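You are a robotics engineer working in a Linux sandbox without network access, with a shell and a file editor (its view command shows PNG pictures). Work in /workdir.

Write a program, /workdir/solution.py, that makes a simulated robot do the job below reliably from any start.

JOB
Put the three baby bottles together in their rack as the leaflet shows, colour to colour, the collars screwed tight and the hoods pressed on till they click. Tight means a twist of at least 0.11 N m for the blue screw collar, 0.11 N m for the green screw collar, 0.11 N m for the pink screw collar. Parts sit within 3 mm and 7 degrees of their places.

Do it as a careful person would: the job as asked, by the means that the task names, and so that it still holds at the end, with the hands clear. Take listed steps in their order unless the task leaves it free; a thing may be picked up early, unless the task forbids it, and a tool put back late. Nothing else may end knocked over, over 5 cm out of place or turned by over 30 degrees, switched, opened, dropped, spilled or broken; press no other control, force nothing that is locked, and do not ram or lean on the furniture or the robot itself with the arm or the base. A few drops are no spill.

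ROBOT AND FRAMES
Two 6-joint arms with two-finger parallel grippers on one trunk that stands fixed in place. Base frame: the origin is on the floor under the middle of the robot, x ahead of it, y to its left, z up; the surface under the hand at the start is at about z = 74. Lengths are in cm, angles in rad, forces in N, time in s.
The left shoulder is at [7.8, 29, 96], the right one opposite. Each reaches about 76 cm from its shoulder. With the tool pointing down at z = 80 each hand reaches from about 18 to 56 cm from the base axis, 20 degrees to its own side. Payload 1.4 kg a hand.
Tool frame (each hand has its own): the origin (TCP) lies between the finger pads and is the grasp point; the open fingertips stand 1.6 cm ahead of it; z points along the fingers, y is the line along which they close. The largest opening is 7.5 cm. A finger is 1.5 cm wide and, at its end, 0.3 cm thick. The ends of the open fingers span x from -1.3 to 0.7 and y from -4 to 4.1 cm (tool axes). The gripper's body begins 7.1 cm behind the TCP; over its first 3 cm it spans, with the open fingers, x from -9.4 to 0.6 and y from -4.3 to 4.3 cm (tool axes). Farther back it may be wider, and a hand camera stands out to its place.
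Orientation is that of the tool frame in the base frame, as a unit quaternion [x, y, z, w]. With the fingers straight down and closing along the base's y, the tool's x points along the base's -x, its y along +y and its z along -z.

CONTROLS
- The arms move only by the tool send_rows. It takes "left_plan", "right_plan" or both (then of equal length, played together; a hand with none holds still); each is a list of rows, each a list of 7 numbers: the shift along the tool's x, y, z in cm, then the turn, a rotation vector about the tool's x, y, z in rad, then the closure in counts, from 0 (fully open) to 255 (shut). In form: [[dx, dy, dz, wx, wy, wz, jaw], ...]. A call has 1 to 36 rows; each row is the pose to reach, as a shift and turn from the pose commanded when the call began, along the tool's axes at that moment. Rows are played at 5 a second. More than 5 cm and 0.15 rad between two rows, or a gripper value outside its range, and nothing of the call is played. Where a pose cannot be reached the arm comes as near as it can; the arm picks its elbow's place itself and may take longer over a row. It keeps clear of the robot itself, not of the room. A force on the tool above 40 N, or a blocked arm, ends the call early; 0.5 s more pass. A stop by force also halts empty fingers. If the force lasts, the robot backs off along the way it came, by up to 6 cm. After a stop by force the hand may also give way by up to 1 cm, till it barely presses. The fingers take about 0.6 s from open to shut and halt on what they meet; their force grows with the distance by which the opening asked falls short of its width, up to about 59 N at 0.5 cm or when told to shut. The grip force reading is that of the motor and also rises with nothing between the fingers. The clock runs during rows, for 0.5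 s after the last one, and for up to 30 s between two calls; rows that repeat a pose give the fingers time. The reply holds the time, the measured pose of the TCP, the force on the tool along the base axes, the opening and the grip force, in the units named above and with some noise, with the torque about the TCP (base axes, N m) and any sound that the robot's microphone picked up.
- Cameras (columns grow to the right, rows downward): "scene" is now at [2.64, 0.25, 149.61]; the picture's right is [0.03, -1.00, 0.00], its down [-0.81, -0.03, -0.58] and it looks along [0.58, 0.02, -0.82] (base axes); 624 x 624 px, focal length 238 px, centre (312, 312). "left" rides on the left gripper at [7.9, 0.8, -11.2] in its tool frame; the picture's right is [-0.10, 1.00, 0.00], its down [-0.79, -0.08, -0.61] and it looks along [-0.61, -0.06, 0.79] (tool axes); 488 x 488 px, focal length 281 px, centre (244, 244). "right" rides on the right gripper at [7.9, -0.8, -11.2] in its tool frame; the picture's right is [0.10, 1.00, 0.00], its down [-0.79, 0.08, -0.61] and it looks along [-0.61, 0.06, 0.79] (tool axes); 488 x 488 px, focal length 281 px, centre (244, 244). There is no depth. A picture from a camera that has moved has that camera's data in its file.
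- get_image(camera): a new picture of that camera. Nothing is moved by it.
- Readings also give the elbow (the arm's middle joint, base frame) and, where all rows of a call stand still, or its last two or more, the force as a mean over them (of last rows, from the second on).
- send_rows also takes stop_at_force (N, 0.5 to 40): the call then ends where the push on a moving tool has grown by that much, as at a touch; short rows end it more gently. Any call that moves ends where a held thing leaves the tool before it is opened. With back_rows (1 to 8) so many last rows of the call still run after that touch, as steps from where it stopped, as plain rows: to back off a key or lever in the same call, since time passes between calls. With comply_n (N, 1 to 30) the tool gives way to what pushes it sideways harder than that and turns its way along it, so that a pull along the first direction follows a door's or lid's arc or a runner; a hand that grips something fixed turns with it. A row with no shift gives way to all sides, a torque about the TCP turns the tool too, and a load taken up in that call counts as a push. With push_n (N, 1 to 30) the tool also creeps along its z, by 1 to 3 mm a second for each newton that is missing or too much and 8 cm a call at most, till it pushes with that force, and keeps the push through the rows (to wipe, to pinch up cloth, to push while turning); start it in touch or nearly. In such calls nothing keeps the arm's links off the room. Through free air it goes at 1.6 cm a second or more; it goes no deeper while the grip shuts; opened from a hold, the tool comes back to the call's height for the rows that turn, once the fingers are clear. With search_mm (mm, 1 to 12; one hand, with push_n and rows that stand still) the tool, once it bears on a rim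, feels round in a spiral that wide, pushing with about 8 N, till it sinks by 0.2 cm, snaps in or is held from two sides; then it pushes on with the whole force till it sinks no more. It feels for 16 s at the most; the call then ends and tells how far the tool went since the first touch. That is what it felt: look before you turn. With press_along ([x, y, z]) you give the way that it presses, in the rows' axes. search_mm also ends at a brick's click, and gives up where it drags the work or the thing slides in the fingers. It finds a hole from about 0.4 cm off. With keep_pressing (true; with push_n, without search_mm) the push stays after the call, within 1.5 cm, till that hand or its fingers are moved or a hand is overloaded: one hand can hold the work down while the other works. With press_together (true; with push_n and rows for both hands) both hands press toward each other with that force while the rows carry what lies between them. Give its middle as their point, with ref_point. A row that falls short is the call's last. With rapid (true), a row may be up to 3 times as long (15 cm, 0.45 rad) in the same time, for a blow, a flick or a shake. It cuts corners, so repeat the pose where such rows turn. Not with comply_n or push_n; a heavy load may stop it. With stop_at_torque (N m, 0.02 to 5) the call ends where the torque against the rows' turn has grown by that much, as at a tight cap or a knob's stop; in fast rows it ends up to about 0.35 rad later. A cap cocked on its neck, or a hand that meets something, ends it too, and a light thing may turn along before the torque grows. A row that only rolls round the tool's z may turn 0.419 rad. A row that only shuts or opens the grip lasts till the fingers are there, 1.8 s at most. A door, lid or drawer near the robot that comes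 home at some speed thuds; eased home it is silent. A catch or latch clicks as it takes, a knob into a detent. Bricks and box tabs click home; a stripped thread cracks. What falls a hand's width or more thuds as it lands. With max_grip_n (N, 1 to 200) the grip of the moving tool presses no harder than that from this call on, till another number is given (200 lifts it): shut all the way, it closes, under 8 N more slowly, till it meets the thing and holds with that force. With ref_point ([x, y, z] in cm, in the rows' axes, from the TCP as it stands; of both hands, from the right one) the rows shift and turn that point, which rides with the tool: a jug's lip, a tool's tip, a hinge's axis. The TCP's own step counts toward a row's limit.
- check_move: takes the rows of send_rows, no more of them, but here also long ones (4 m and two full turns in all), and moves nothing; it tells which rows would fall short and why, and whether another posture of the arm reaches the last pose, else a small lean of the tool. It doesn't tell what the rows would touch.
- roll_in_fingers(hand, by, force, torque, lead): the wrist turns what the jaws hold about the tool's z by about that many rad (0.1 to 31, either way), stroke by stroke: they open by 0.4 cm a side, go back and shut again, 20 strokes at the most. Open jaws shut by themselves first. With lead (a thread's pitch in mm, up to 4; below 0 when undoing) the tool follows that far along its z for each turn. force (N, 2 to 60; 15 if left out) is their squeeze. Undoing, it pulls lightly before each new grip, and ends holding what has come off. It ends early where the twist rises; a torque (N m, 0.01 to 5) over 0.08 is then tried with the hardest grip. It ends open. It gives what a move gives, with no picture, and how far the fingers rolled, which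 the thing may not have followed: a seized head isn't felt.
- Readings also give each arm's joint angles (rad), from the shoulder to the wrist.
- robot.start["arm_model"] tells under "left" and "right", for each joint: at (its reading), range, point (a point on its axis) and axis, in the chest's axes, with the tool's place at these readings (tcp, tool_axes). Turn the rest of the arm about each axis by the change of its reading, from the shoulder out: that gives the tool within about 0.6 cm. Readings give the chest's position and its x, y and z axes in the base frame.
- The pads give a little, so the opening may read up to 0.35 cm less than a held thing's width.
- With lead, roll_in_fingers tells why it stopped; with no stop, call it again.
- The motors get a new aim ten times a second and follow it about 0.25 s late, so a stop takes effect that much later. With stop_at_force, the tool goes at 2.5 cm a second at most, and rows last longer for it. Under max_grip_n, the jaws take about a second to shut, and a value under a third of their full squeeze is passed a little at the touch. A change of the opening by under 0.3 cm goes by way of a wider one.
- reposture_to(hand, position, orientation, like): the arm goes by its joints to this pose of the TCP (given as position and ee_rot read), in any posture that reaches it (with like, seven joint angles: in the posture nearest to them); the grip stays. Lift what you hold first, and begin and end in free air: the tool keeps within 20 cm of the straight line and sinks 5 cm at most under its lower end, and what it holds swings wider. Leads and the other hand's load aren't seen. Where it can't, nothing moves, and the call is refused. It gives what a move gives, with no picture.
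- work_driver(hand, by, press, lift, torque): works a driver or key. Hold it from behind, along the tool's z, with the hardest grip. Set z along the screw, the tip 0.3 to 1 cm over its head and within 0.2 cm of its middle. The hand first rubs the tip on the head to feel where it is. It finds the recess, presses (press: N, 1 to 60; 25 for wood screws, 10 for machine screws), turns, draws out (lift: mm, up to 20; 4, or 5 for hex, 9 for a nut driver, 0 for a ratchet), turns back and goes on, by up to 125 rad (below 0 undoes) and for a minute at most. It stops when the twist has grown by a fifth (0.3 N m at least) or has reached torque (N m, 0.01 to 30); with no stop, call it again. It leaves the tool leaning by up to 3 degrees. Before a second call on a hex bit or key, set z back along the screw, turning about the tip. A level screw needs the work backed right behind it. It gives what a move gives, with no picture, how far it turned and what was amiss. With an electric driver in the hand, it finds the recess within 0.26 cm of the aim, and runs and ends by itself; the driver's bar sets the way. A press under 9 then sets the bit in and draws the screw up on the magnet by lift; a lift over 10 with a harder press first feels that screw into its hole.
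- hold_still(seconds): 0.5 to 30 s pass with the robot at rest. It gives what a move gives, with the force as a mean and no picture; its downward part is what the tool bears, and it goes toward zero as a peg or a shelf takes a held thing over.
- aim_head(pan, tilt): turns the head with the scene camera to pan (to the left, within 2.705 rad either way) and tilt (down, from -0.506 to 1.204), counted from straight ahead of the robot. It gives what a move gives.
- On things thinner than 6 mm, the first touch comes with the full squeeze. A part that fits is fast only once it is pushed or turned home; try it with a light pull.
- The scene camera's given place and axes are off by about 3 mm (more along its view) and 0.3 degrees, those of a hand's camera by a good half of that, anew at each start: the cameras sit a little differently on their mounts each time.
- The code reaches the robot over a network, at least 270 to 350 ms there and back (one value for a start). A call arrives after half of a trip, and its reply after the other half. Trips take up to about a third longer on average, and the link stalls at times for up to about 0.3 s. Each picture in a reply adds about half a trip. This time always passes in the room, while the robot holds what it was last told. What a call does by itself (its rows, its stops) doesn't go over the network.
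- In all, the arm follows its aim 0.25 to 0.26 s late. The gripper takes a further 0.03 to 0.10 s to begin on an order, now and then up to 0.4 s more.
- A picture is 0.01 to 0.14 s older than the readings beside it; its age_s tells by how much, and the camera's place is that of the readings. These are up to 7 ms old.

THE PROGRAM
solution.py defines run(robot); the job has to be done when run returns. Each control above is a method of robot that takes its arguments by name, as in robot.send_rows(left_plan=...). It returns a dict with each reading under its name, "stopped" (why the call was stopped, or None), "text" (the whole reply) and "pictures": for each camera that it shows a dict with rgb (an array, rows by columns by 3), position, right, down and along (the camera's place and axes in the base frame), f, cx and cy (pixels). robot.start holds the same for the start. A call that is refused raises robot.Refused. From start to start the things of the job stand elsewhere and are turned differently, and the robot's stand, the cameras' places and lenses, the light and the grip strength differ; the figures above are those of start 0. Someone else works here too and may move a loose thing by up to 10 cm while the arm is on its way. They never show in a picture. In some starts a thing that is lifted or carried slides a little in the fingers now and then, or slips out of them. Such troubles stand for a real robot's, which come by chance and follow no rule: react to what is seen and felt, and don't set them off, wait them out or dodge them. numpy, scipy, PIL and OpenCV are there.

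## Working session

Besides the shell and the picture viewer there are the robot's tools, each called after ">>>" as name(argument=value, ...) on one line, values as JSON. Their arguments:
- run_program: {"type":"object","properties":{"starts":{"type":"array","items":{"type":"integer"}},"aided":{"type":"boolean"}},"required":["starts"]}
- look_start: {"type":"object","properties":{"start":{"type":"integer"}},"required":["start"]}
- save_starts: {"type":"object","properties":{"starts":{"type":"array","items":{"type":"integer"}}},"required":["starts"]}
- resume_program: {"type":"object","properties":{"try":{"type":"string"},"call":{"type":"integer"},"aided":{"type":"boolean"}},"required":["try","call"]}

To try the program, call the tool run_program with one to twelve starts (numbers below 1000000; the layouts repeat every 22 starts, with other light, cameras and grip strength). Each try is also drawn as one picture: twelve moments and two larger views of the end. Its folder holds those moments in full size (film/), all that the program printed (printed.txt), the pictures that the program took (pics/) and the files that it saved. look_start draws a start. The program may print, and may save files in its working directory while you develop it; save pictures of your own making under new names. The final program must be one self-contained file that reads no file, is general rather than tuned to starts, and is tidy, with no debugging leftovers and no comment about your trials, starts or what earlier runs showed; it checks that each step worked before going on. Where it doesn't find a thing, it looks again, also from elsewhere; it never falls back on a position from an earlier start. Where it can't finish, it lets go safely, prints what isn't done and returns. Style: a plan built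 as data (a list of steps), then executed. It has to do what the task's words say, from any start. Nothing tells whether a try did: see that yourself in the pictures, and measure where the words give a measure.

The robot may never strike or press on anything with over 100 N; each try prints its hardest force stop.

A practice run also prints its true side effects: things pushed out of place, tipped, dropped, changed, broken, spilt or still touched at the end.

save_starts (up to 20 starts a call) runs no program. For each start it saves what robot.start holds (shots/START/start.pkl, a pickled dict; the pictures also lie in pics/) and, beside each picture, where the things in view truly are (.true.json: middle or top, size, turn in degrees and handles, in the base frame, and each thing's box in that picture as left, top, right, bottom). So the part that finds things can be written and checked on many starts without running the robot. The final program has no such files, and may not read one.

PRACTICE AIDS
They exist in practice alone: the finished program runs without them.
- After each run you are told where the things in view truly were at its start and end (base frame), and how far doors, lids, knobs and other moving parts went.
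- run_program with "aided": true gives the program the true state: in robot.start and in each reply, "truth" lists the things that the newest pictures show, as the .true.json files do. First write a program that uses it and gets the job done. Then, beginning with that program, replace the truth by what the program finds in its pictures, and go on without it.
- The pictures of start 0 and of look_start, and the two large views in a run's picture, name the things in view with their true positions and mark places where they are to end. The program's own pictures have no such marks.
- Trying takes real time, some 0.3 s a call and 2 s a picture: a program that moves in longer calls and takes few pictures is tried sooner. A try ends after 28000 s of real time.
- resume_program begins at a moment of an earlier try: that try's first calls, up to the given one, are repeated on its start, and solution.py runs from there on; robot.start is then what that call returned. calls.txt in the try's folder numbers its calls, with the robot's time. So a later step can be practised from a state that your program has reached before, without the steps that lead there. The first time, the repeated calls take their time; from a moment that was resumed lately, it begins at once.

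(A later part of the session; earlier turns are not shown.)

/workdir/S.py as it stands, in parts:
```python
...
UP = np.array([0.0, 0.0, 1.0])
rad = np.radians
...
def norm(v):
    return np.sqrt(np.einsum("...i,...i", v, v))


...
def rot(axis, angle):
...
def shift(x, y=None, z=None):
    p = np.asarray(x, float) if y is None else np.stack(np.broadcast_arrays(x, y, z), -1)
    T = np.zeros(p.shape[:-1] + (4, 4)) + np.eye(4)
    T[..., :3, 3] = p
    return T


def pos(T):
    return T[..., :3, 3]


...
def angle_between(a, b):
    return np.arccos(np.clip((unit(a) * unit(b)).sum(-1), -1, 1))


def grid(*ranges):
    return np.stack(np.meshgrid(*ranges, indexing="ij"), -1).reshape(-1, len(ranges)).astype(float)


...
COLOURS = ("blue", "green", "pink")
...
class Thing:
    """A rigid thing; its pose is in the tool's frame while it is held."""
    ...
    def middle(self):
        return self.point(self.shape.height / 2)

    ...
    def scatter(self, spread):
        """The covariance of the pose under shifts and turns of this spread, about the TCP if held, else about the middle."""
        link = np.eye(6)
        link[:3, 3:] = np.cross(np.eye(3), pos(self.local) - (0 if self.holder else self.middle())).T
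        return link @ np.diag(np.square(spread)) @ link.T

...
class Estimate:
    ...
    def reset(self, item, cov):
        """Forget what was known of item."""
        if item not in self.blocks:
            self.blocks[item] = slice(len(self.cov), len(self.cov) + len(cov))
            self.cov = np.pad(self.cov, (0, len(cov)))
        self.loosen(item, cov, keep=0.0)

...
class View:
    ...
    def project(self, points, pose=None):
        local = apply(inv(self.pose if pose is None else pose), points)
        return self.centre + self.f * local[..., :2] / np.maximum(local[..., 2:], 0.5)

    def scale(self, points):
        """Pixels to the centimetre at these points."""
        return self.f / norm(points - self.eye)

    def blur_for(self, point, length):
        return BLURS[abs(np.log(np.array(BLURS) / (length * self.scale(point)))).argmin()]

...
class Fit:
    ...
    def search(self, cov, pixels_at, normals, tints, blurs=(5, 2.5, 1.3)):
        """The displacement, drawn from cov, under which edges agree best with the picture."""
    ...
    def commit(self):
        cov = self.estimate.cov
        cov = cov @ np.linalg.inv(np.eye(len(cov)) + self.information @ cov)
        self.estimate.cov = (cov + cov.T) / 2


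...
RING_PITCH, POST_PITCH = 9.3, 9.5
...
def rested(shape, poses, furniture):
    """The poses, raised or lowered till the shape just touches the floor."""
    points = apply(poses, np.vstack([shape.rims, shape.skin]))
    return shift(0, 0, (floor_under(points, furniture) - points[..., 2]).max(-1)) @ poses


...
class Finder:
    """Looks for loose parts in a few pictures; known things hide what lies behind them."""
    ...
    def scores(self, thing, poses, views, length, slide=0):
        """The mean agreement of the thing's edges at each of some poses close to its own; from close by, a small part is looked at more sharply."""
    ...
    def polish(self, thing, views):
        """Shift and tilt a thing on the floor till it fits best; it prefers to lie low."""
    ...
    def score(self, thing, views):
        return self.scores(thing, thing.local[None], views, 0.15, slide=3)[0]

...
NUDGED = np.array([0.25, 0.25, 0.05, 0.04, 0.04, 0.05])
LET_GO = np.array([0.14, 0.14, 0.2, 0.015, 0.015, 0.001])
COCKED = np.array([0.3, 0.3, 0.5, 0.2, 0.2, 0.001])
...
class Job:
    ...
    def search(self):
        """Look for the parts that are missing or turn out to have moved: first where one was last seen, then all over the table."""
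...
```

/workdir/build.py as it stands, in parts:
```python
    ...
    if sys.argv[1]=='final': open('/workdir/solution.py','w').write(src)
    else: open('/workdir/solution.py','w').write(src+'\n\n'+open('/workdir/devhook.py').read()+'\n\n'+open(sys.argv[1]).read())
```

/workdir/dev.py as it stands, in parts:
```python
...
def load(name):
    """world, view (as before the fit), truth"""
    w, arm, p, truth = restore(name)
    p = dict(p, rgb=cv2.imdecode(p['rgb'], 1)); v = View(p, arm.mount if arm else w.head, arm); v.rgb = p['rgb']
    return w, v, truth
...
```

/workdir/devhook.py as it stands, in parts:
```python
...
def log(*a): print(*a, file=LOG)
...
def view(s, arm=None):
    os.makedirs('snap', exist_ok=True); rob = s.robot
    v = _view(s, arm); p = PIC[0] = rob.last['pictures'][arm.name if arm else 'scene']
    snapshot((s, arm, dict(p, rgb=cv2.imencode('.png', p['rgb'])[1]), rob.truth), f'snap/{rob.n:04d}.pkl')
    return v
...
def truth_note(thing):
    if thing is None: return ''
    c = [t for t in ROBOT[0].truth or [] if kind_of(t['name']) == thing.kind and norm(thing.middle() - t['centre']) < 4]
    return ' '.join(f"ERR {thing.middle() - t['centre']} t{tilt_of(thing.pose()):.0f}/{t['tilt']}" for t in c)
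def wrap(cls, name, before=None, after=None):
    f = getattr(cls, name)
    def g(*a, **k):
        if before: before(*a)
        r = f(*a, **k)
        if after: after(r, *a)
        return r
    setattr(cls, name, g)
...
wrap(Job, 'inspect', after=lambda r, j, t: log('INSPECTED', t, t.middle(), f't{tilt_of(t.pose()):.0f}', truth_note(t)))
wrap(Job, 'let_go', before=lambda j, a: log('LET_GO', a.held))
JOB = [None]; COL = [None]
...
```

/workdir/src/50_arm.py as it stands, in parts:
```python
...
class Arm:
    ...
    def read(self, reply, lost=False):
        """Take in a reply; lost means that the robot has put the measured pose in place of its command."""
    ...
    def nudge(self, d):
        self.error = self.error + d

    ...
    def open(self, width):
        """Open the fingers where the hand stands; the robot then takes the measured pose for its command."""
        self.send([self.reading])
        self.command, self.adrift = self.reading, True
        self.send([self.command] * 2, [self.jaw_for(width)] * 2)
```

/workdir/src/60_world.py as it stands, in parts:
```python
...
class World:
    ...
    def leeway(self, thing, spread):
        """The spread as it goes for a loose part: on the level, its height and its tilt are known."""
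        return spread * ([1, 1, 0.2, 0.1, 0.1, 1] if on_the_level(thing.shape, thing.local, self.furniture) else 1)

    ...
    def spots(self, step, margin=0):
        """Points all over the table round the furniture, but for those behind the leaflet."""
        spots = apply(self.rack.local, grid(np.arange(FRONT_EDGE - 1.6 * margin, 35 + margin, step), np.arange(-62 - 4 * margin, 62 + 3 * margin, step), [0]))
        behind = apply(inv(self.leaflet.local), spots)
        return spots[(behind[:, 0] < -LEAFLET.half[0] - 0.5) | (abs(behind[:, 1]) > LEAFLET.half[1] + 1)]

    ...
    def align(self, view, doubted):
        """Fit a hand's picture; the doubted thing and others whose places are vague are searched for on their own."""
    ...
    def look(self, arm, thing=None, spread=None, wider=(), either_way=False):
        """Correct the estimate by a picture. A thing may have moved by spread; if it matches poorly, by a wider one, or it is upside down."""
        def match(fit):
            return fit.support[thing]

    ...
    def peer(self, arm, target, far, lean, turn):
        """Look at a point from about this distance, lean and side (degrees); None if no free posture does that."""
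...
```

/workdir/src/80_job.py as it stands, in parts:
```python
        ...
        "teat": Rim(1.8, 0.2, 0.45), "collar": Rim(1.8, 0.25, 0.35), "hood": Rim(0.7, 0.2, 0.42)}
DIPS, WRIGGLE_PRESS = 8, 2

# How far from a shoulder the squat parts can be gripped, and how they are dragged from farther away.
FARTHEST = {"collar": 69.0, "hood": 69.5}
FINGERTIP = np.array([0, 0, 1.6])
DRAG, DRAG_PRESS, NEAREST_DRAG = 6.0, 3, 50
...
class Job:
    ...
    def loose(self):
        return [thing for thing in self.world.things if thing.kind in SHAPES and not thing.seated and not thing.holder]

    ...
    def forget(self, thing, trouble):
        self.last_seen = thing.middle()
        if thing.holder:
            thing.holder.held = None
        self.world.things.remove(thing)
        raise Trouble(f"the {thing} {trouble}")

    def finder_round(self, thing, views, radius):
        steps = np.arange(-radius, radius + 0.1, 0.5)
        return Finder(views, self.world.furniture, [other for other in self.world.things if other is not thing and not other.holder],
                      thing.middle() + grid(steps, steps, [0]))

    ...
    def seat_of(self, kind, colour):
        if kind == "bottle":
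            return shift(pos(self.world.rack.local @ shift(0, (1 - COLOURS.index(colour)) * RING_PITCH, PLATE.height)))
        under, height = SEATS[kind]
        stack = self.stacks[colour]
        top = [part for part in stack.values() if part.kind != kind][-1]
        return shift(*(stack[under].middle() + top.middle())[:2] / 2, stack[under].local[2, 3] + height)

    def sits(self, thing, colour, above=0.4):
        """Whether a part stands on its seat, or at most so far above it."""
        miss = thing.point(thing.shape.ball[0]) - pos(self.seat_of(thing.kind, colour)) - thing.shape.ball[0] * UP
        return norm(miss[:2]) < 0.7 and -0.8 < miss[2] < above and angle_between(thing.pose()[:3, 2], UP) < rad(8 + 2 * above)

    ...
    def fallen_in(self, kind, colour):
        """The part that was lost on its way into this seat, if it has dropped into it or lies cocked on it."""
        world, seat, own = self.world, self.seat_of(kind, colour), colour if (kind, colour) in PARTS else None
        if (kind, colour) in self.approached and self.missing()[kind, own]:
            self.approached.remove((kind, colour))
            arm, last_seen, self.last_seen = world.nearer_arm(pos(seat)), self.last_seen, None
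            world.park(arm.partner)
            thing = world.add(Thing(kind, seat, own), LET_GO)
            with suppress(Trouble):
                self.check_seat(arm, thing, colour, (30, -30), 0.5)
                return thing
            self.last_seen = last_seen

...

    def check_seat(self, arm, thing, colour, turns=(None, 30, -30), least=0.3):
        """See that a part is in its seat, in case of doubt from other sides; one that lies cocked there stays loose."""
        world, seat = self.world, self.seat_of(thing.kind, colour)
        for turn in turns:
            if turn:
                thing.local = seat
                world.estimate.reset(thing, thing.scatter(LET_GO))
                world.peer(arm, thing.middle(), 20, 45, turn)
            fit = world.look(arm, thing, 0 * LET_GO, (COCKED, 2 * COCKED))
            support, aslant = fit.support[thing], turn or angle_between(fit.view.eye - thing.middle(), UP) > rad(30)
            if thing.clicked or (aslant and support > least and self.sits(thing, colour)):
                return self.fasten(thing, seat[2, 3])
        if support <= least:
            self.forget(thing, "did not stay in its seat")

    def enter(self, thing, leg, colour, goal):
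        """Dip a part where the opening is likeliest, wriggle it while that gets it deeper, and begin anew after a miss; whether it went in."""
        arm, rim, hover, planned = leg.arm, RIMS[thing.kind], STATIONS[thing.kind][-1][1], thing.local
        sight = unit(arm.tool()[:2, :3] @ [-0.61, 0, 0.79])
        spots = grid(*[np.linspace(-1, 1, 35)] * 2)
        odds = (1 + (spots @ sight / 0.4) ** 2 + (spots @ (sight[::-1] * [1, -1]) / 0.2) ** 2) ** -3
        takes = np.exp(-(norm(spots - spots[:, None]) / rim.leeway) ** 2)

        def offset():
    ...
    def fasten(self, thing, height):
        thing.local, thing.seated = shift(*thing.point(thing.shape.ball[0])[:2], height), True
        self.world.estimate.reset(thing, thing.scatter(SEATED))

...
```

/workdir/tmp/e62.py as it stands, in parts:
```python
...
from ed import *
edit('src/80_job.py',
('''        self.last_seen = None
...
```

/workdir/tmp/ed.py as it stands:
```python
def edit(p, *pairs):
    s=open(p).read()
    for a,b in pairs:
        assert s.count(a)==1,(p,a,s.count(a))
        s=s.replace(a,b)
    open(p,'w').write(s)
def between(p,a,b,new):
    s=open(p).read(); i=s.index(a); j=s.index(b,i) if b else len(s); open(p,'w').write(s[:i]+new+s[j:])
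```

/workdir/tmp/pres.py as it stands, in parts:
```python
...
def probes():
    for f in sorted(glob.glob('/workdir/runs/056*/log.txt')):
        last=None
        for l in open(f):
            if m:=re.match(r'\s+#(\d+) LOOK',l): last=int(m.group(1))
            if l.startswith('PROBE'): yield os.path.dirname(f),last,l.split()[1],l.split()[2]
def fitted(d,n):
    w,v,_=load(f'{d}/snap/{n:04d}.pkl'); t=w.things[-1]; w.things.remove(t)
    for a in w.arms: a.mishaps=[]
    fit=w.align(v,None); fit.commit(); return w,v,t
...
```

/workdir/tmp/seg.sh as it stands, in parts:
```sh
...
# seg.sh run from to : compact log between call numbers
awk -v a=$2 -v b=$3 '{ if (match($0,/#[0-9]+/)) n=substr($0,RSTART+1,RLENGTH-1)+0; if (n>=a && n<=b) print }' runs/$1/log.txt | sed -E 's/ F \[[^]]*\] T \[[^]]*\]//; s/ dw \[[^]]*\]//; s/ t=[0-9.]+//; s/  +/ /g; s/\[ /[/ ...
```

View /workdir/tmp/pres.png

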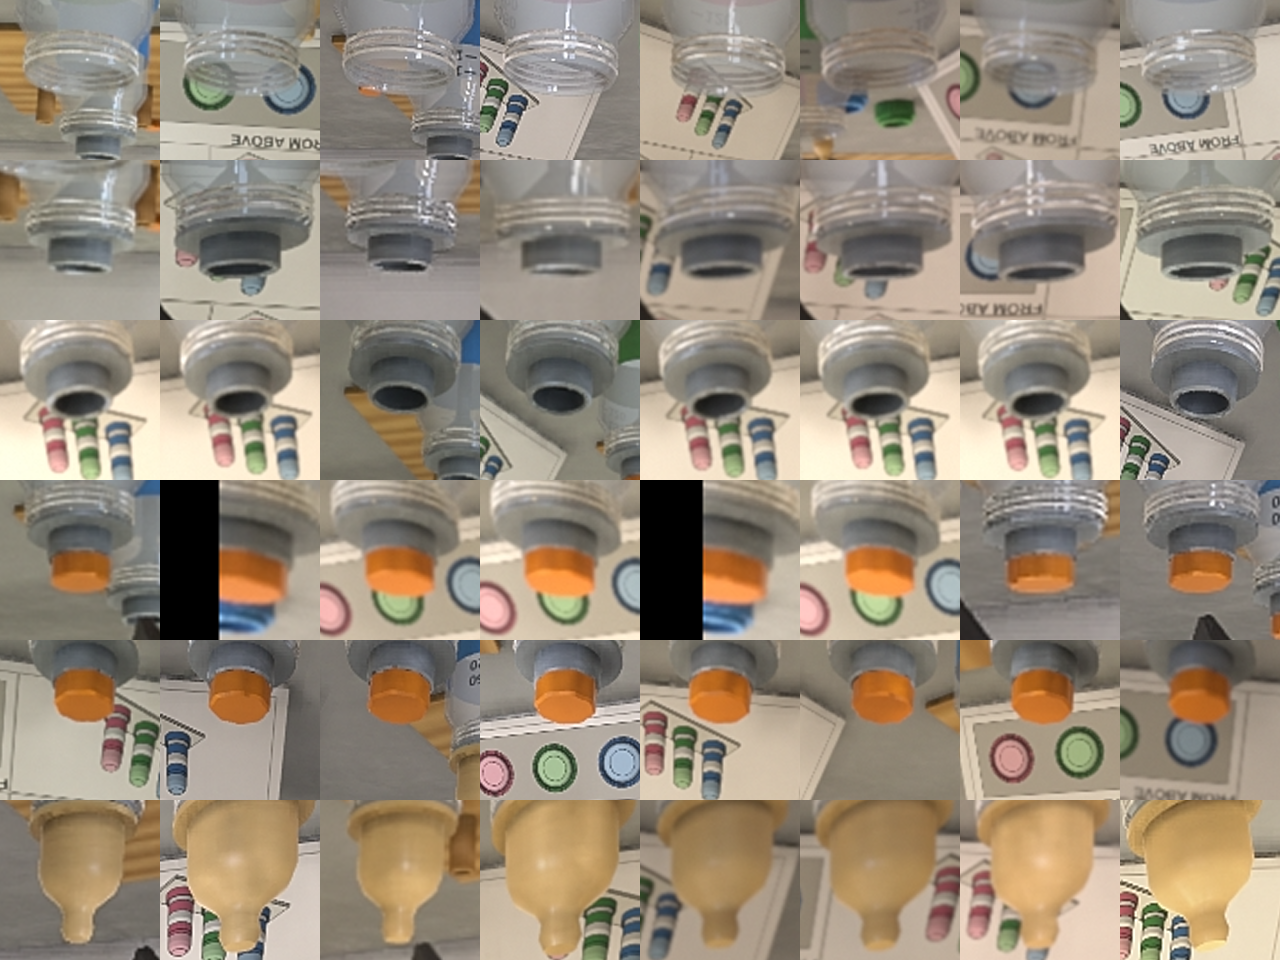

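```bash
cd /workdir/tmp && cat > pres2.py <<'EOF'
from dev import *
import re
def cases(pat):
    for f in sorted(glob.glob(f'/workdir/runs/{pat}*/log.txt')):
        L=open(f).read().split('\n'); looks=[]; step=None
        for i,l in enumerate(L):
            if l.startswith('STEP'): step=l.split(); looks=[]
            if m:=re.match(r'\s+#(\d+) LOOK',l): looks.append(int(m.group(1)))
            if l.startswith('PROBE'):
                for n in looks: yield os.path.dirname(f),n,step[2],step[3],0
            elif re.match(r'\s+sits True .* t[0-9.]+$',l) and not L[i+1].startswith('PROBE'): yield os.path.dirname(f),looks[-1],step[2],step[3],1
R={}
for d,n,k,c,full in (list(cases('056'))+list(cases('055'))+list(cases('047')))[int(sys.argv[1])::2]:
    w,v,_=load(f'{d}/snap/{n:04d}.pkl'); w.view=lambda arm:v
    t=min([t for t in w.things if t.kind==k and not t.seated],key=lambda t:norm((t.middle()-pos(w.rack.local@shift(0,(1-COLOURS.index(c))*RING_PITCH,0)))[:2]))
    fit=w.look(v.arm,t,0*LET_GO,(COCKED,2*COCKED))
    F=Finder([v],w.furniture,[o for o in w.things if o is not t],w.spots(20))
    R.setdefault((k,full),[]).append((round(F.scores(t,t.local[None],[v],0.15,slide=1)[0],2),fit.count[t],os.path.basename(d),n))
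pickle.dump(R,open(f'pres{sys.argv[1]}.pkl','wb'))
EOF
(python3 pres2.py 0 & python3 pres2.py 1; wait); python3 - <<'EOF'
import pickle,numpy as np
A,B=[pickle.load(open(f'/workdir/tmp/pres{i}.pkl','rb')) for i in (0,1)]
for k in sorted(A):
    r=sorted(A[k]+B[k]); s=np.array([x[0] for x in r]); print(k,len(s),np.percentile(s,[0,10,50,90,100]).round(2), [(float(a),b,c[4:],d) for a,b,c,d in (r[:4] if k[1] else r[-3:])])
EOF
```

```text
('bottle', 0) 68 [-0.03  0.    0.08  0.2   0.42] [(0.31, 123, 'start216', 38), (0.38, 144, 'start216', 74), (0.42, 151, 'start216', 73)]
('bottle', 1) 66 [0.41 0.46 0.51 0.58 0.62] [(0.41, 189, 'start93', 106), (0.41, 198, 'start106', 79), (0.42, 199, 'start216', 97), (0.44, 198, 'start108', 76)]
('collar', 0) 48 [-0.01  0.05  0.12  0.21  0.24] [(0.22, 136, 'start210', 444), (0.23, 135, 'start215', 519), (0.24, 137, 'start215', 520)]
('collar', 1) 64 [0.56 0.6  0.7  0.75 0.76] [(0.56, 169, 'start106', 366), (0.57, 176, 'start108', 376), (0.57, 177, 'start205', 496), (0.58, 172, 'start103', 461)]
('hood', 0) 36 [0.03 0.12 0.21 0.3  0.33] [(0.32, 42, 'start213', 787), (0.32, 45, 'start213', 786), (0.33, 41, 'start209', 854)]
('hood', 1) 45 [0.53 0.62 0.66 0.69 0.71] [(0.53, 109, 'start93', 769), (0.55, 82, 'start99', 735), (0.6, 83, 'start209', 946), (0.61, 80, 'start204', 614)]
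('insert', 0) 36 [0.02 0.2  0.29 0.34 0.35] [(0.35, 31, 'start210', 268), (0.35, 33, 'start213', 281), (0.35, 34, 'start213', 282)]
('insert', 1) 64 [0.59 0.7  0.78 0.82 0.84] [(0.59, 39, 'start209', 478), (0.61, 45, 'start205', 347), (0.62, 50, 'start99', 266), (0.67, 41, 'start94', 537)]
('teat', 0) 48 [0.09 0.12 0.17 0.22 0.28] [(0.24, 87, 'start216', 447), (0.27, 86, 'start216', 448), (0.28, 38, 'start209', 518)]
('teat', 1) 64 [0.62 0.69 0.73 0.76 0.77] [(0.62, 113, 'start204', 397), (0.65, 112, 'start91', 336), (0.65, 124, 'start94', 588), (0.66, 148, 'start200', 333)]
('tube', 0) 34 [0.14 0.16 0.23 0.28 0.3 ] [(0.28, 46, 'start213', 172), (0.29, 37, 'start209', 214), (0.3, 46, 'start213', 173)]
('tube', 1) 65 [0.19 0.27 0.4  0.46 0.57] [(0.19, 71, 'start91', 156), (0.21, 80, 'start91', 199), (0.22, 73, 'start108', 177), (0.24, 65, 'start102', 206)]
```

```bash
cd /workdir && cat > tmp/e66.py <<'EOF'
import sys; sys.path.insert(0,'/workdir/tmp')
from ed import *
between('src/80_job.py','    def check_seat(','    def enter(','''    def check_seat(self, arm, thing, colour, lost=False):
        """See that a part is in its seat, in case of doubt from other sides; one that lies cocked there stays loose."""
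        world, seat, least = self.world, self.seat_of(thing.kind, colour), max(PROOFS[thing.kind], 0.34 * lost)
        for turn in (None, 30, -30)[lost:]:
            if turn:
                thing.local = seat
                world.estimate.reset(thing, thing.scatter(LET_GO))
                world.peer(arm, thing.middle(), 20, 45, turn)
            fit = world.look(arm, thing, 0 * LET_GO, (COCKED, 2 * COCKED))
            seen = fit.support[thing] > 0.3 and self.finder_round(thing, [fit.view], 0).score(thing, [fit.view]) > least
            aslant = turn or angle_between(fit.view.eye - thing.middle(), UP) > rad(30)
            if thing.clicked or (seen and aslant and self.sits(thing, colour)):
                return self.fasten(thing, seat[2, 3])
        if not seen:
            self.forget(thing, "did not stay in its seat")

''')
edit('src/80_job.py',
("self.check_seat(arm, thing, colour, (30, -30), 0.5)","self.check_seat(arm, thing, colour, lost=True)"),
('''DIPS, WRIGGLE_PRESS = 8, 2
''','''DIPS, WRIGGLE_PRESS = 8, 2

# How well a part has to show in its seat to count as there; the clear ones show faintly.
PROOFS = {"bottle": 0.3, "tube": 0.15, "insert": 0.45, "teat": 0.42, "collar": 0.4, "hood": 0.42}
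'''))
edit('tmp/pres2.py',("F.scores(t,t.local[None],[v],0.15,slide=1)[0]","F.score(t,[v])"))
edit('devhook.py',("wrap(Job, 'let_go',","wrap(Job, 'fallen_in', after=lambda r, j, k, c: r and log('FALLEN_IN', r, 'seated' if r.seated else 'cocked', r.middle(), truth_note(r)))\nwrap(Job, 'let_go',"))
EOF
python3 tmp/e66.py && python3 build.py && cd tmp && (python3 pres2.py 0 & python3 pres2.py 1; wait); python3 - <<'EOF'
import pickle,numpy as np
A,B=[pickle.load(open(f'/workdir/tmp/pres{i}.pkl','rb')) for i in (0,1)]
for k in sorted(A):
    s=np.array([x[0] for x in A[k]+B[k]]); print(k,len(s),np.percentile(s,[0,10,50,90,100]).round(2))
EOF
```

```text
('bottle', 0) 68 [0.   0.01 0.1  0.2  0.43]
('bottle', 1) 66 [0.41 0.47 0.51 0.58 0.62]
('collar', 0) 48 [0.01 0.07 0.14 0.21 0.24]
('collar', 1) 64 [0.56 0.6  0.7  0.75 0.76]
('hood', 0) 36 [0.07 0.14 0.27 0.35 0.37]
('hood', 1) 45 [0.53 0.62 0.66 0.69 0.71]
('insert', 0) 36 [0.05 0.2  0.29 0.34 0.35]
('insert', 1) 64 [0.59 0.7  0.78 0.82 0.84]
('teat', 0) 48 [0.12 0.14 0.19 0.22 0.28]
('teat', 1) 64 [0.62 0.69 0.73 0.76 0.77]
('tube', 0) 34 [0.14 0.18 0.24 0.28 0.3 ]
('tube', 1) 65 [0.19 0.27 0.4  0.46 0.57]
```

```bash
cd /workdir && g(){ sed -n "$2,$3p" runs/$1/log.txt | grep -vE "^attempt" | sed -E 's/ F \[[^]]*\] T \[[^]]*\]//; s/ dw \[[^]]*\]//; s/ t=[0-9.]+//; s/ miss \[[^]]*\] dq \[[^]]*\]//; s/ dp \[[^]]*\]//; s/  +/ /g' | cut -c1-${4:-140}; echo; }; grep -nE "^(TROUBLE|PICK pink bottle|FOUND)|seek pink bottle" runs/056_start216/log.txt | sed -E 's/FOUND.*(pink bottle\[[^]]*\]t[0-9]+).*MISSING/FOUND \1 MISSING/; s/  +/ /g' | cut -c1-130; echo; n=$(grep -n ^TROUBLE runs/056_start209/log.txt | head -1 | cut -d: -f1); sed -n "1,${n}p" runs/056_start209/log.txt | tac | sed '/^STEP/q' | tac | grep -E "^(PICK|SET_|INSP)|dipped|FLIP.*TAKEN|WRIG"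 | sed -E 's/  +/ /g' | cut -c1-130;  sed -n "${n},\$p" runs/056_start209/log.txt | grep -E "^(PICK|SET_|INSP)|dipped|FLIP.*TAKEN|WRIG|ENTER" | head -12 | sed -E 's/  +/ /g' | cut -c1-130
```

```text
31:FOUND pink bottle[54 58]t0 MISSING {}
138:PICK pink bottle [54.12 58.07 78.9 ] t0 left lean 36 w5.10 d0 final True fall 0.00 rest [51.62 -6.39 74.81] t0
144: seek pink bottle r2 -> 0.02 [54.11 58.08 78.9 ] t0
145: seek pink bottle r13 -> 0.02 [54.11 58.08 78.9 ] t0
146:TROUBLE seat bottle pink the pink bottle is not where it was
170:FOUND pink bottle[48 -6]t28 MISSING {}
171:PICK pink bottle [48.48 -6.32 80.16] t28 right lean -18 w5.10 d0 final True fall 0.00 rest [51.63 -6.38 74.81] t0
175: seek pink bottle r2 -> 0.43 [48.44 -5.85 80.15] t28
180:PICK pink bottle [48.44 -5.84 80.15] t28 right lean -18 w5.10 d0 final True fall 0.00 rest [51.63 -6.39 74.81] t0
183: seek pink bottle r2 -> 0.43 [48.51 -6.06 80.15] t28
188:PICK pink bottle [48.52 -6.06 80.15] t28 right lean -18 w5.10 d0 final True fall 0.00 rest [51.63 -6.39 74.81] t0
191: seek pink bottle r2 -> 0.44 [48.55 -6.24 80.14] t28
196:PICK pink bottle [48.55 -6.24 80.14] t28 right lean -18 w5.10 d0 final True fall 0.00 rest [51.63 -6.39 74.81] t0
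199: seek pink bottle r2 -> 0.44 [48.62 -6.55 80.12] t28
204:PICK pink bottle [48.62 -6.54 80.12] t28 right lean -18 w5.10 d0 final True fall 0.00 rest [51.63 -6.39 74.81] t0
207: seek pink bottle r2 -> 0.45 [48.7 -6.74 80.1 ] t28
212:PICK pink bottle [48.7 -6.74 80.1 ] t28 right lean -18 w5.10 d0 final True fall 0.00 rest [51.63 -6.39 74.81] t0
215: seek pink bottle r2 -> 0.44 [48.77 -6.92 80.09] t28
220:PICK pink bottle [48.77 -6.92 80.08] t28 right lean -18 w5.10 d0 final True fall 0.00 rest [51.63 -6.39 74.81] t0
223: seek pink bottle r2 -> 0.44 [48.84 -7.13 80.09] t28
228:PICK pink bottle [48.84 -7.13 80.09] t28 right lean -18 w5.10 d0 final True fall 0.00 rest [51.63 -6.39 74.81] t0
231: seek pink bottle r2 -> 0.45 [48.9 -7.32 80.08] t28
236:PICK pink bottle [48.9 -7.32 80.08] t28 right lean -18 w5.10 d0 final True fall 0.00 rest [51.63 -6.39 74.81] t0
239: seek pink bottle r2 -> 0.44 [48.94 -7.56 80.05] t28
244:PICK pink bottle [48.94 -7.56 80.05] t28 right lean -18 w5.10 d0 final True fall 0.00 rest [51.62 -6.39 74.81] t0
247: seek pink bottle r2 -> 0.44 [49.05 -7.7 80.06] t27
252:PICK pink bottle [49.04 -7.7 80.05] t27 right lean 18 w5.10 d0 final True fall 0.00 rest [51.63 -6.39 74.81] t0
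257: seek pink bottle r2 -> 0.11 [49.04 -7.7 80.05] t27
258: seek pink bottle r13 -> 0.11 [49.04 -7.7 80.05] t27
259:TROUBLE seat bottle pink the pink bottle is not where it was
309:FOUND pink bottle[49 51]t0 MISSING {}
310:PICK pink bottle [49.42 51.5 78.9 ] t0 left lean 36 w5.10 d0 final True fall 0.00 rest [51.63 -6.38 74.81] t0
314: seek pink bottle r2 -> 0.45 [49.28 51.5 78.9 ] t0

INSPECTED insert [28.09 35.67 74.85] t0 
PICK insert [28.09 35.67 74.85] t0 left lean 48 w2.22 d0 final True fall 0.15 rest [ 45.73 -21.49 84.89] t0
 second guess FLIP insert 0.58 -> 0.88 TAKEN
INSPECTED insert [28.04 35.6 74.85] t0 
PICK insert [28.04 35.6 74.85] t0 left lean 48 w2.22 d0 final True fall 0.15 rest [ 45.73 -21.49 84.89] t0
SET_IN insert [28.62 35.47 78.93] t2 left lean 48 w2.25 d0 final True fall 0.00 rest [ 45.73 -21.49 84.89] t0
 dipped [ 0.09 -0.16 0.84]
SET_IN insert [ 45.79 -21.53 90.38] t7 left lean 55 w2.25 d0 final True fall 0.30 rest [ 45.74 -21.49 84.89] t0
 dipped [ 0.1 -0.16 0.91]
 WRIGGLE
 dipped [-0.04 0.04 0.94]
 WRIGGLE
 dipped [ 0.07 -0.16 0.92]
 WRIGGLE
 dipped [-0.09 0.12 1.02]
 WRIGGLE
 dipped [-0.02 -0.09 0.89]
 WRIGGLE
 dipped [-0.23 0.14 0.73]
 WRIGGLE
 dipped [ 0.3 -0.34 0.98]
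 WRIGGLE
 dipped [ 0.36 -0.21 1.16]
 WRIGGLE
SET_DOWN insert [ 46.42 -22.04 90.83] t3 left lean 57 w2.25 d0 final False fall 0.05 rest [34.31 9.4 74.8 ] t0
PICK insert [34.31 9.4 75.65] t0 right lean 12 w2.22 d0 final True fall 0.00 rest [ 45.74 -21.47 84.9 ] t0
 second guess FLIP insert 0.67 -> 0.92 TAKEN
INSPECTED insert [34.38 9.71 75.65] t180 
PICK insert [34.38 9.71 75.65] t180 left lean 138 w1.80 d1.5 final False fall 0.05 rest [33.57 9.83 75.9 ] t90
SET_DOWN insert [34.61 9.59 79.67] t179 left lean 137 w2.24 d1.5 final False fall 0.05 rest [33.9 10.11 75.65] t74
PICK insert [34.31 9.4 75.88] t74 left lean 60 w2.22 d0 final True fall 0.15 rest [ 45.74 -21.47 84.91] t0
PICK insert [34.36 9.85 75.9 ] t90 left lean 84 w2.22 d0 final True fall 0.00 rest [ 45.74 -21.47 84.91] t0
SET_IN insert [34.42 9.95 79.8 ] t90 left lean 84 w2.27 d0 final True fall 0.15 rest [ 45.74 -21.47 84.91] t0
 dipped [-0.09 0.07 0.19]
 ENTER insert True
PICK teat [ 45.56 -59.67 76.35] t1 right lean 18 w3.14 d0 final True fall 0.00 rest [45.77 -2.83 84.79] t0
```

```bash
cd /workdir/tmp && grep -nE "LOOK|INSPECTED|FLIP" ../runs/056_start209/log.txt | grep -B4 "INSPECTED" | sed -E 's/ dp.*\] (insert|$)/ \1/; s/  +/ /g' | cut -c1-110 | head -16; cat > ins.py <<'EOF'
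from dev import *
import re
def insp(run):
    L=open(f'/workdir/runs/{run}/log.txt').read().split('\n'); looks=[]
    for l in L:
        if m:=re.match(r'\s+#(\d+) LOOK',l): looks.append(int(m.group(1)))
        if l.startswith('INSPECTED insert'): yield looks[-3:],np.array([float(x) for x in re.search(r'\[(.*?)\]',l).group(1).split()]),l
def crop(v,p,r=2.2,s=200):
    c=v.project(p[None])[0]; k=s/2/(r*v.scale(p))
    return cv2.warpAffine(np.ascontiguousarray(v.rgb[...,::-1]),np.array([[-k,0,s/2+k*c[0]],[0,-k,s/2+k*c[1]]]),(s,s),flags=cv2.INTER_CUBIC)
if __name__=='__main__':
    rows=[]
    for run in ('056_start209','055_start205'):
        for ns,p,l in insp(run):
            row=[]
            for n in ns:
                w,v,_=load(f'/workdir/runs/{run}/snap/{n:04d}.pkl'); fit=w.align(v,None); row.append(crop(v,p)); o=v.eye-p; print(n,f'far {norm(o):.0f} elev {90-np.degrees(angle_between(o,UP)):.0f}',end=' | ')
            print(l[9:60]); rows.append(np.hstack(row))
    cv2.imwrite('ins.png',np.vstack([np.hstack((rows[i:i+2]*2)[:2]) for i in range(0,len(rows),2)]))
EOF
python3 ins.py
```

```text
43: #38 LOOK q=0.74 n=759 r dp [0.03 0.03 0.01] dw [ 0. -0.1 0. ] blue bottle:[-0.04 -0.06 -0.61]/0d s0.36n140
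47: #41 LOOK q=0.90 n=510 l 
49: #43 LOOK q=0.94 n=305 l 
51: #45 LOOK q=0.91 n=292 l 
52:INSPECTED blue bottle [66.48 19.44 76.54] t90 
--
370: #290 LOOK q=0.85 n=842 r insert:[-0. -0.13 -0.63]/3d s0.80n30 
375: #293 LOOK q=0.88 n=322 l 
377: #295 LOOK q=0.75 n=278 l 
379: #297 LOOK q=0.94 n=189 l 
380:INSPECTED insert [28.09 35.67 74.85] t0 
--
384: #299 LOOK q=0.92 n=199 l insert:[0.2 0.19 0. ]/0d s0.88n73 
386: #301 LOOK q=0.90 n=309 l insert:[-0.06 -0.17 0.01]/0d s0.90n50 
388: #303 LOOK q=0.76 n=268 l insert:[0.01 0. 0. ]/0d s0.78n51 
390: #305 LOOK q=0.95 n=191 l insert:[ 0.01 -0.02 -0. ]/0d s0.90n51 
293 far 24 elev 58 | 295 far 24 elev 58 | 297 far 24 elev 53 |  insert [28.09 35.67 74.85] t0 
301 far 24 elev 57 | 303 far 24 elev 58 | 305 far 24 elev 53 |  insert [28.04 35.6  74.85] t0 
434 far 21 elev 42 | 436 far 21 elev 42 | 438 far 21 elev 53 |  insert [34.38  9.71 75.65] t180 
271 far 25 elev 37 | 273 far 24 elev 37 | 275 far 24 elev 37 |  insert [62.2  44.58 74.85] t180 
```

View /workdir/tmp/ins.png

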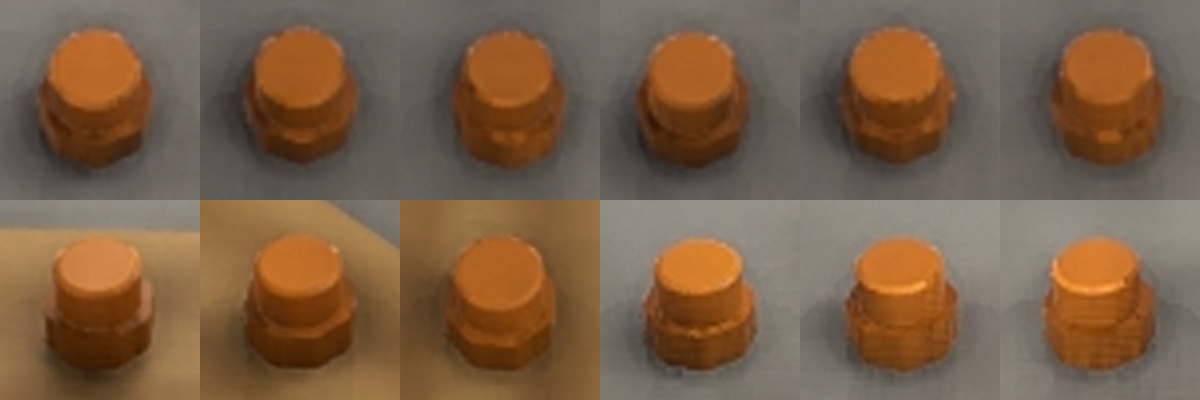

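```bash
cd /workdir/tmp && cat > ins2.py <<'EOF'
from ins import *
def views_of(run,ns):
    vs=[]
    for n in ns:
        w,v,_=load(f'/workdir/runs/{run}/snap/{n:04d}.pkl'); w.align(v,None).commit(); vs.append(v)
    return w,vs
if __name__=='__main__':
  for run in sys.argv[1:]:
    for ns,p,l in insp(run):
        w,vs=views_of(run,ns); t=min([t for t in w.things if t.kind=='insert' and not t.seated],key=lambda t:norm(t.middle()-p))
        st=np.arange(-2.5,2.6,.5); F=Finder(vs,w.furniture,[o for o in w.things if o is not t],p+grid(st,st,[0])); out=[]
        for tilt in (0,180):
            x=Thing('insert',rested(t.shape,shift(p)@rot(1,rad(tilt)),w.furniture)); s=F.polish(x,vs)
            out.append(f't{tilt}: {s:.3f} '+' '.join(f'{F.scores(x,x.local[None],[v],0.15,3)[0]:.2f}' for v in vs)+' sharp '+f'{F.scores(x,x.local[None],vs,0.05,3)[0]:.3f}')
        print(run[4:],l[17:60],*out,f'blur {vs[0].blur_for(p,0.15*min(1,5.5*1.15**2/vs[0].scale(p)))}',sep=' | ')
EOF
python3 ins2.py 056_start209 055_start205 047_start95 047_start99 2>&1 | tail -12
```

```text
start209 | [28.09 35.67 74.85] t0  | t0: 0.803 0.70 0.69 0.68 sharp 0.769 | t180: 0.808 0.70 0.72 0.70 sharp 0.786 | blur 1.3
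start209 | [28.04 35.6  74.85] t0  | t0: 0.798 0.70 0.69 0.66 sharp 0.770 | t180: 0.803 0.72 0.70 0.69 sharp 0.782 | blur 1.3
start209 | [34.38  9.71 75.65] t180  | t0: 0.592 0.45 0.50 0.62 sharp 0.573 | t180: 0.733 0.63 0.68 0.66 sharp 0.772 | blur 1.3
start205 | [62.2  44.58 74.85] t180  | t0: 0.647 0.59 0.55 0.54 sharp 0.621 | t180: 0.792 0.71 0.69 0.70 sharp 0.764 | blur 1.3
start95 | [62.66 44.58 74.85] t180 ERR [ 0.36 -0.02 - | t0: 0.636 0.54 0.54 0.56 sharp 0.595 | t180: 0.754 0.64 0.67 0.69 sharp 0.715 | blur 1.3
start99 | [28.63 35.31 74.85] t180 ERR [-0.27  0.21 - | t0: 0.788 0.72 0.73 0.58 sharp 0.766 | t180: 0.819 0.74 0.73 0.69 sharp 0.803 | blur 1.3
```

```bash
cd /workdir/tmp && cat > ins3.py <<'EOF'
from ins2 import *
def support(w,v,t,pose):
    t.local=pose; w.estimate.reset(t,t.scatter(w.leeway(t,NUDGED))); fit=w.align(v,t); s=fit.support[t]; fit.nudge(-fit.total); return s
for run in sys.argv[1:]:
    for ns,p,l in insp(run):
        w,vs=views_of(run,ns); t=min([t for t in w.things if t.kind=='insert' and not t.seated],key=lambda t:norm(t.middle()-p))
        print(run[4:],l[17:],*[f't{tilt} '+str(np.array([support(w,v,t,rested(t.shape,shift(p)@rot(1,rad(tilt)),w.furniture)) for v in vs])) for tilt in (0,180)],sep=' | ')
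EOF
python3 ins3.py $(cd ../runs; grep -l "^INSPECTED insert" 04[3-7]*/log.txt 05[56]*/log.txt | cut -d/ -f1) 2>&1 | sed -E 's/ERR \[[^]]*\]//; s/  +/ /g' | tail -22; grep -h "FLIP insert" ../runs/04[67]*/log.txt ../runs/05[56]*/log.txt | awk '{print $NF}' | sort | uniq -c
```

```text
Traceback (most recent call last):
 File "/workdir/tmp/ins3.py", line 7, in <module>
 print(run[4:],l[17:],*[f't{tilt} '+str(np.array([support(w,v,t,rested(t.shape,shift(p)@rot(1,rad(tilt)),w.furniture)) for v in vs])) for tilt in (0,180)],sep=' | ')
 ~~~~~~~^^^^^^^^^^^^^^^^^^^^^^^^^^^^^^^^^^^^^^^^^^^^^^^^^^^^^^^^^^^^^
 File "/workdir/tmp/ins3.py", line 3, in support
 t.local=pose; w.estimate.reset(t,t.scatter(w.leeway(t,NUDGED))); fit=w.align(v,t); s=fit.support[t]; fit.nudge(-fit.total); return s
 ~~~~~~~^^^^^
 File "/workdir/S.py", line 1228, in align
 if np.trace(self.estimate.of(view.mount)) > 0.05:
 ~~~~~~~~~~~~~~~~^^^^^^^^^^^^
 File "/workdir/S.py", line 419, in of
 return self.cov[self.blocks[item], self.blocks[item]]
 ~~~~~~~~~~~^^^^^^
KeyError: <S.Mount object at 0x7f08aa6d74d0>
      3 TAKEN
     20 kept
```

```bash
cd /workdir/tmp && cat > ins3.py <<'EOF'
from ins import *
def support(run,n,p,tilt):
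    w,v,_=load(f'/workdir/runs/{run}/snap/{n:04d}.pkl'); t=min([t for t in w.things if t.kind=='insert' and not t.seated],key=lambda t:norm(t.middle()-p))
    t.local=rested(t.shape,shift(p)@rot(1,rad(tilt)),w.furniture); w.estimate.reset(t,t.scatter(w.leeway(t,NUDGED))); return w.align(v,t).support[t]
for run in sys.argv[1:]:
    for ns,p,l in insp(run):
        print(run[4:],l[17:],*[f't{tilt} '+str(np.array([support(run,n,p,tilt) for n in ns])) for tilt in (0,180)],sep=' | ')
EOF
python3 ins3.py $(cd ../runs; grep -l "^INSPECTED insert" 04[3-7]*/log.txt 05[56]*/log.txt | cut -d/ -f1) 2>&1 | sed -E 's/ERR \[[^]]*\]//; s/  +/ /g' | tail -22
```

```text
start60 | [24.46 25.88 74.85] t0 t0/0 | t0 [0.93 0.91 0.94] | t180 [0.51 0.42 0.55]
start65 | [43.48 9.77 75.1 ] t87 t87/90 | t0 [0.66 0.57 0.72] | t180 [0.55 0.39 0.6 ]
start65 | [43.86 9.69 75.05] t74 t74/90 | t0 [0.61 0.7 0.65] | t180 [0.61 0.57 0.75]
start65 | [43.77 9.75 75.07] t74 t74/90 | t0 [0.68 0.65 0.67] | t180 [0.67 0.52 0.67]
start73 | [63.31 44.33 74.85] t180 t180/180 | t0 [0.6 0.51 0.7 ] | t180 [0.83 0.83 0.88]
start73 | [40.64 18.93 75.89] t85 t85/73 | t0 [0.53 0.51 0.6 ] | t180 [0.59 0.64 0.59]
start73 | [42.5 18.35 75.65] t180 t180/180 | t0 [0.57 0.49 0.48] | t180 [0.95 0.9 0.93]
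start73 | [41.4 19.14 75.87] t85 t85/73 | t0 [0.58 0.76 0.39] | t180 [0.53 0.68 0.49]
start95 | [62.66 44.58 74.85] t180 t180/180 | t0 [0.6 0.57 0.51] | t180 [0.67 0.87 0.85]
start99 | [28.63 35.31 74.85] t180 t180/180 | t0 [0.7 0.67 0.58] | t180 [0.9 0.89 0.89]
start205 | [62.2 44.58 74.85] t180 | t0 [0.68 0.66 0.46] | t180 [0.93 0.9 0.94]
start209 | [28.09 35.67 74.85] t0 | t0 [0.66 0.63 0.73] | t180 [0.8 0.84 0.88]
start209 | [28.04 35.6 74.85] t0 | t0 [0.74 0.72 0.68] | t180 [0.88 0.86 0.82]
start209 | [34.38 9.71 75.65] t180 | t0 [0.52 0.55 0.51] | t180 [0.89 0.93 0.92]
```

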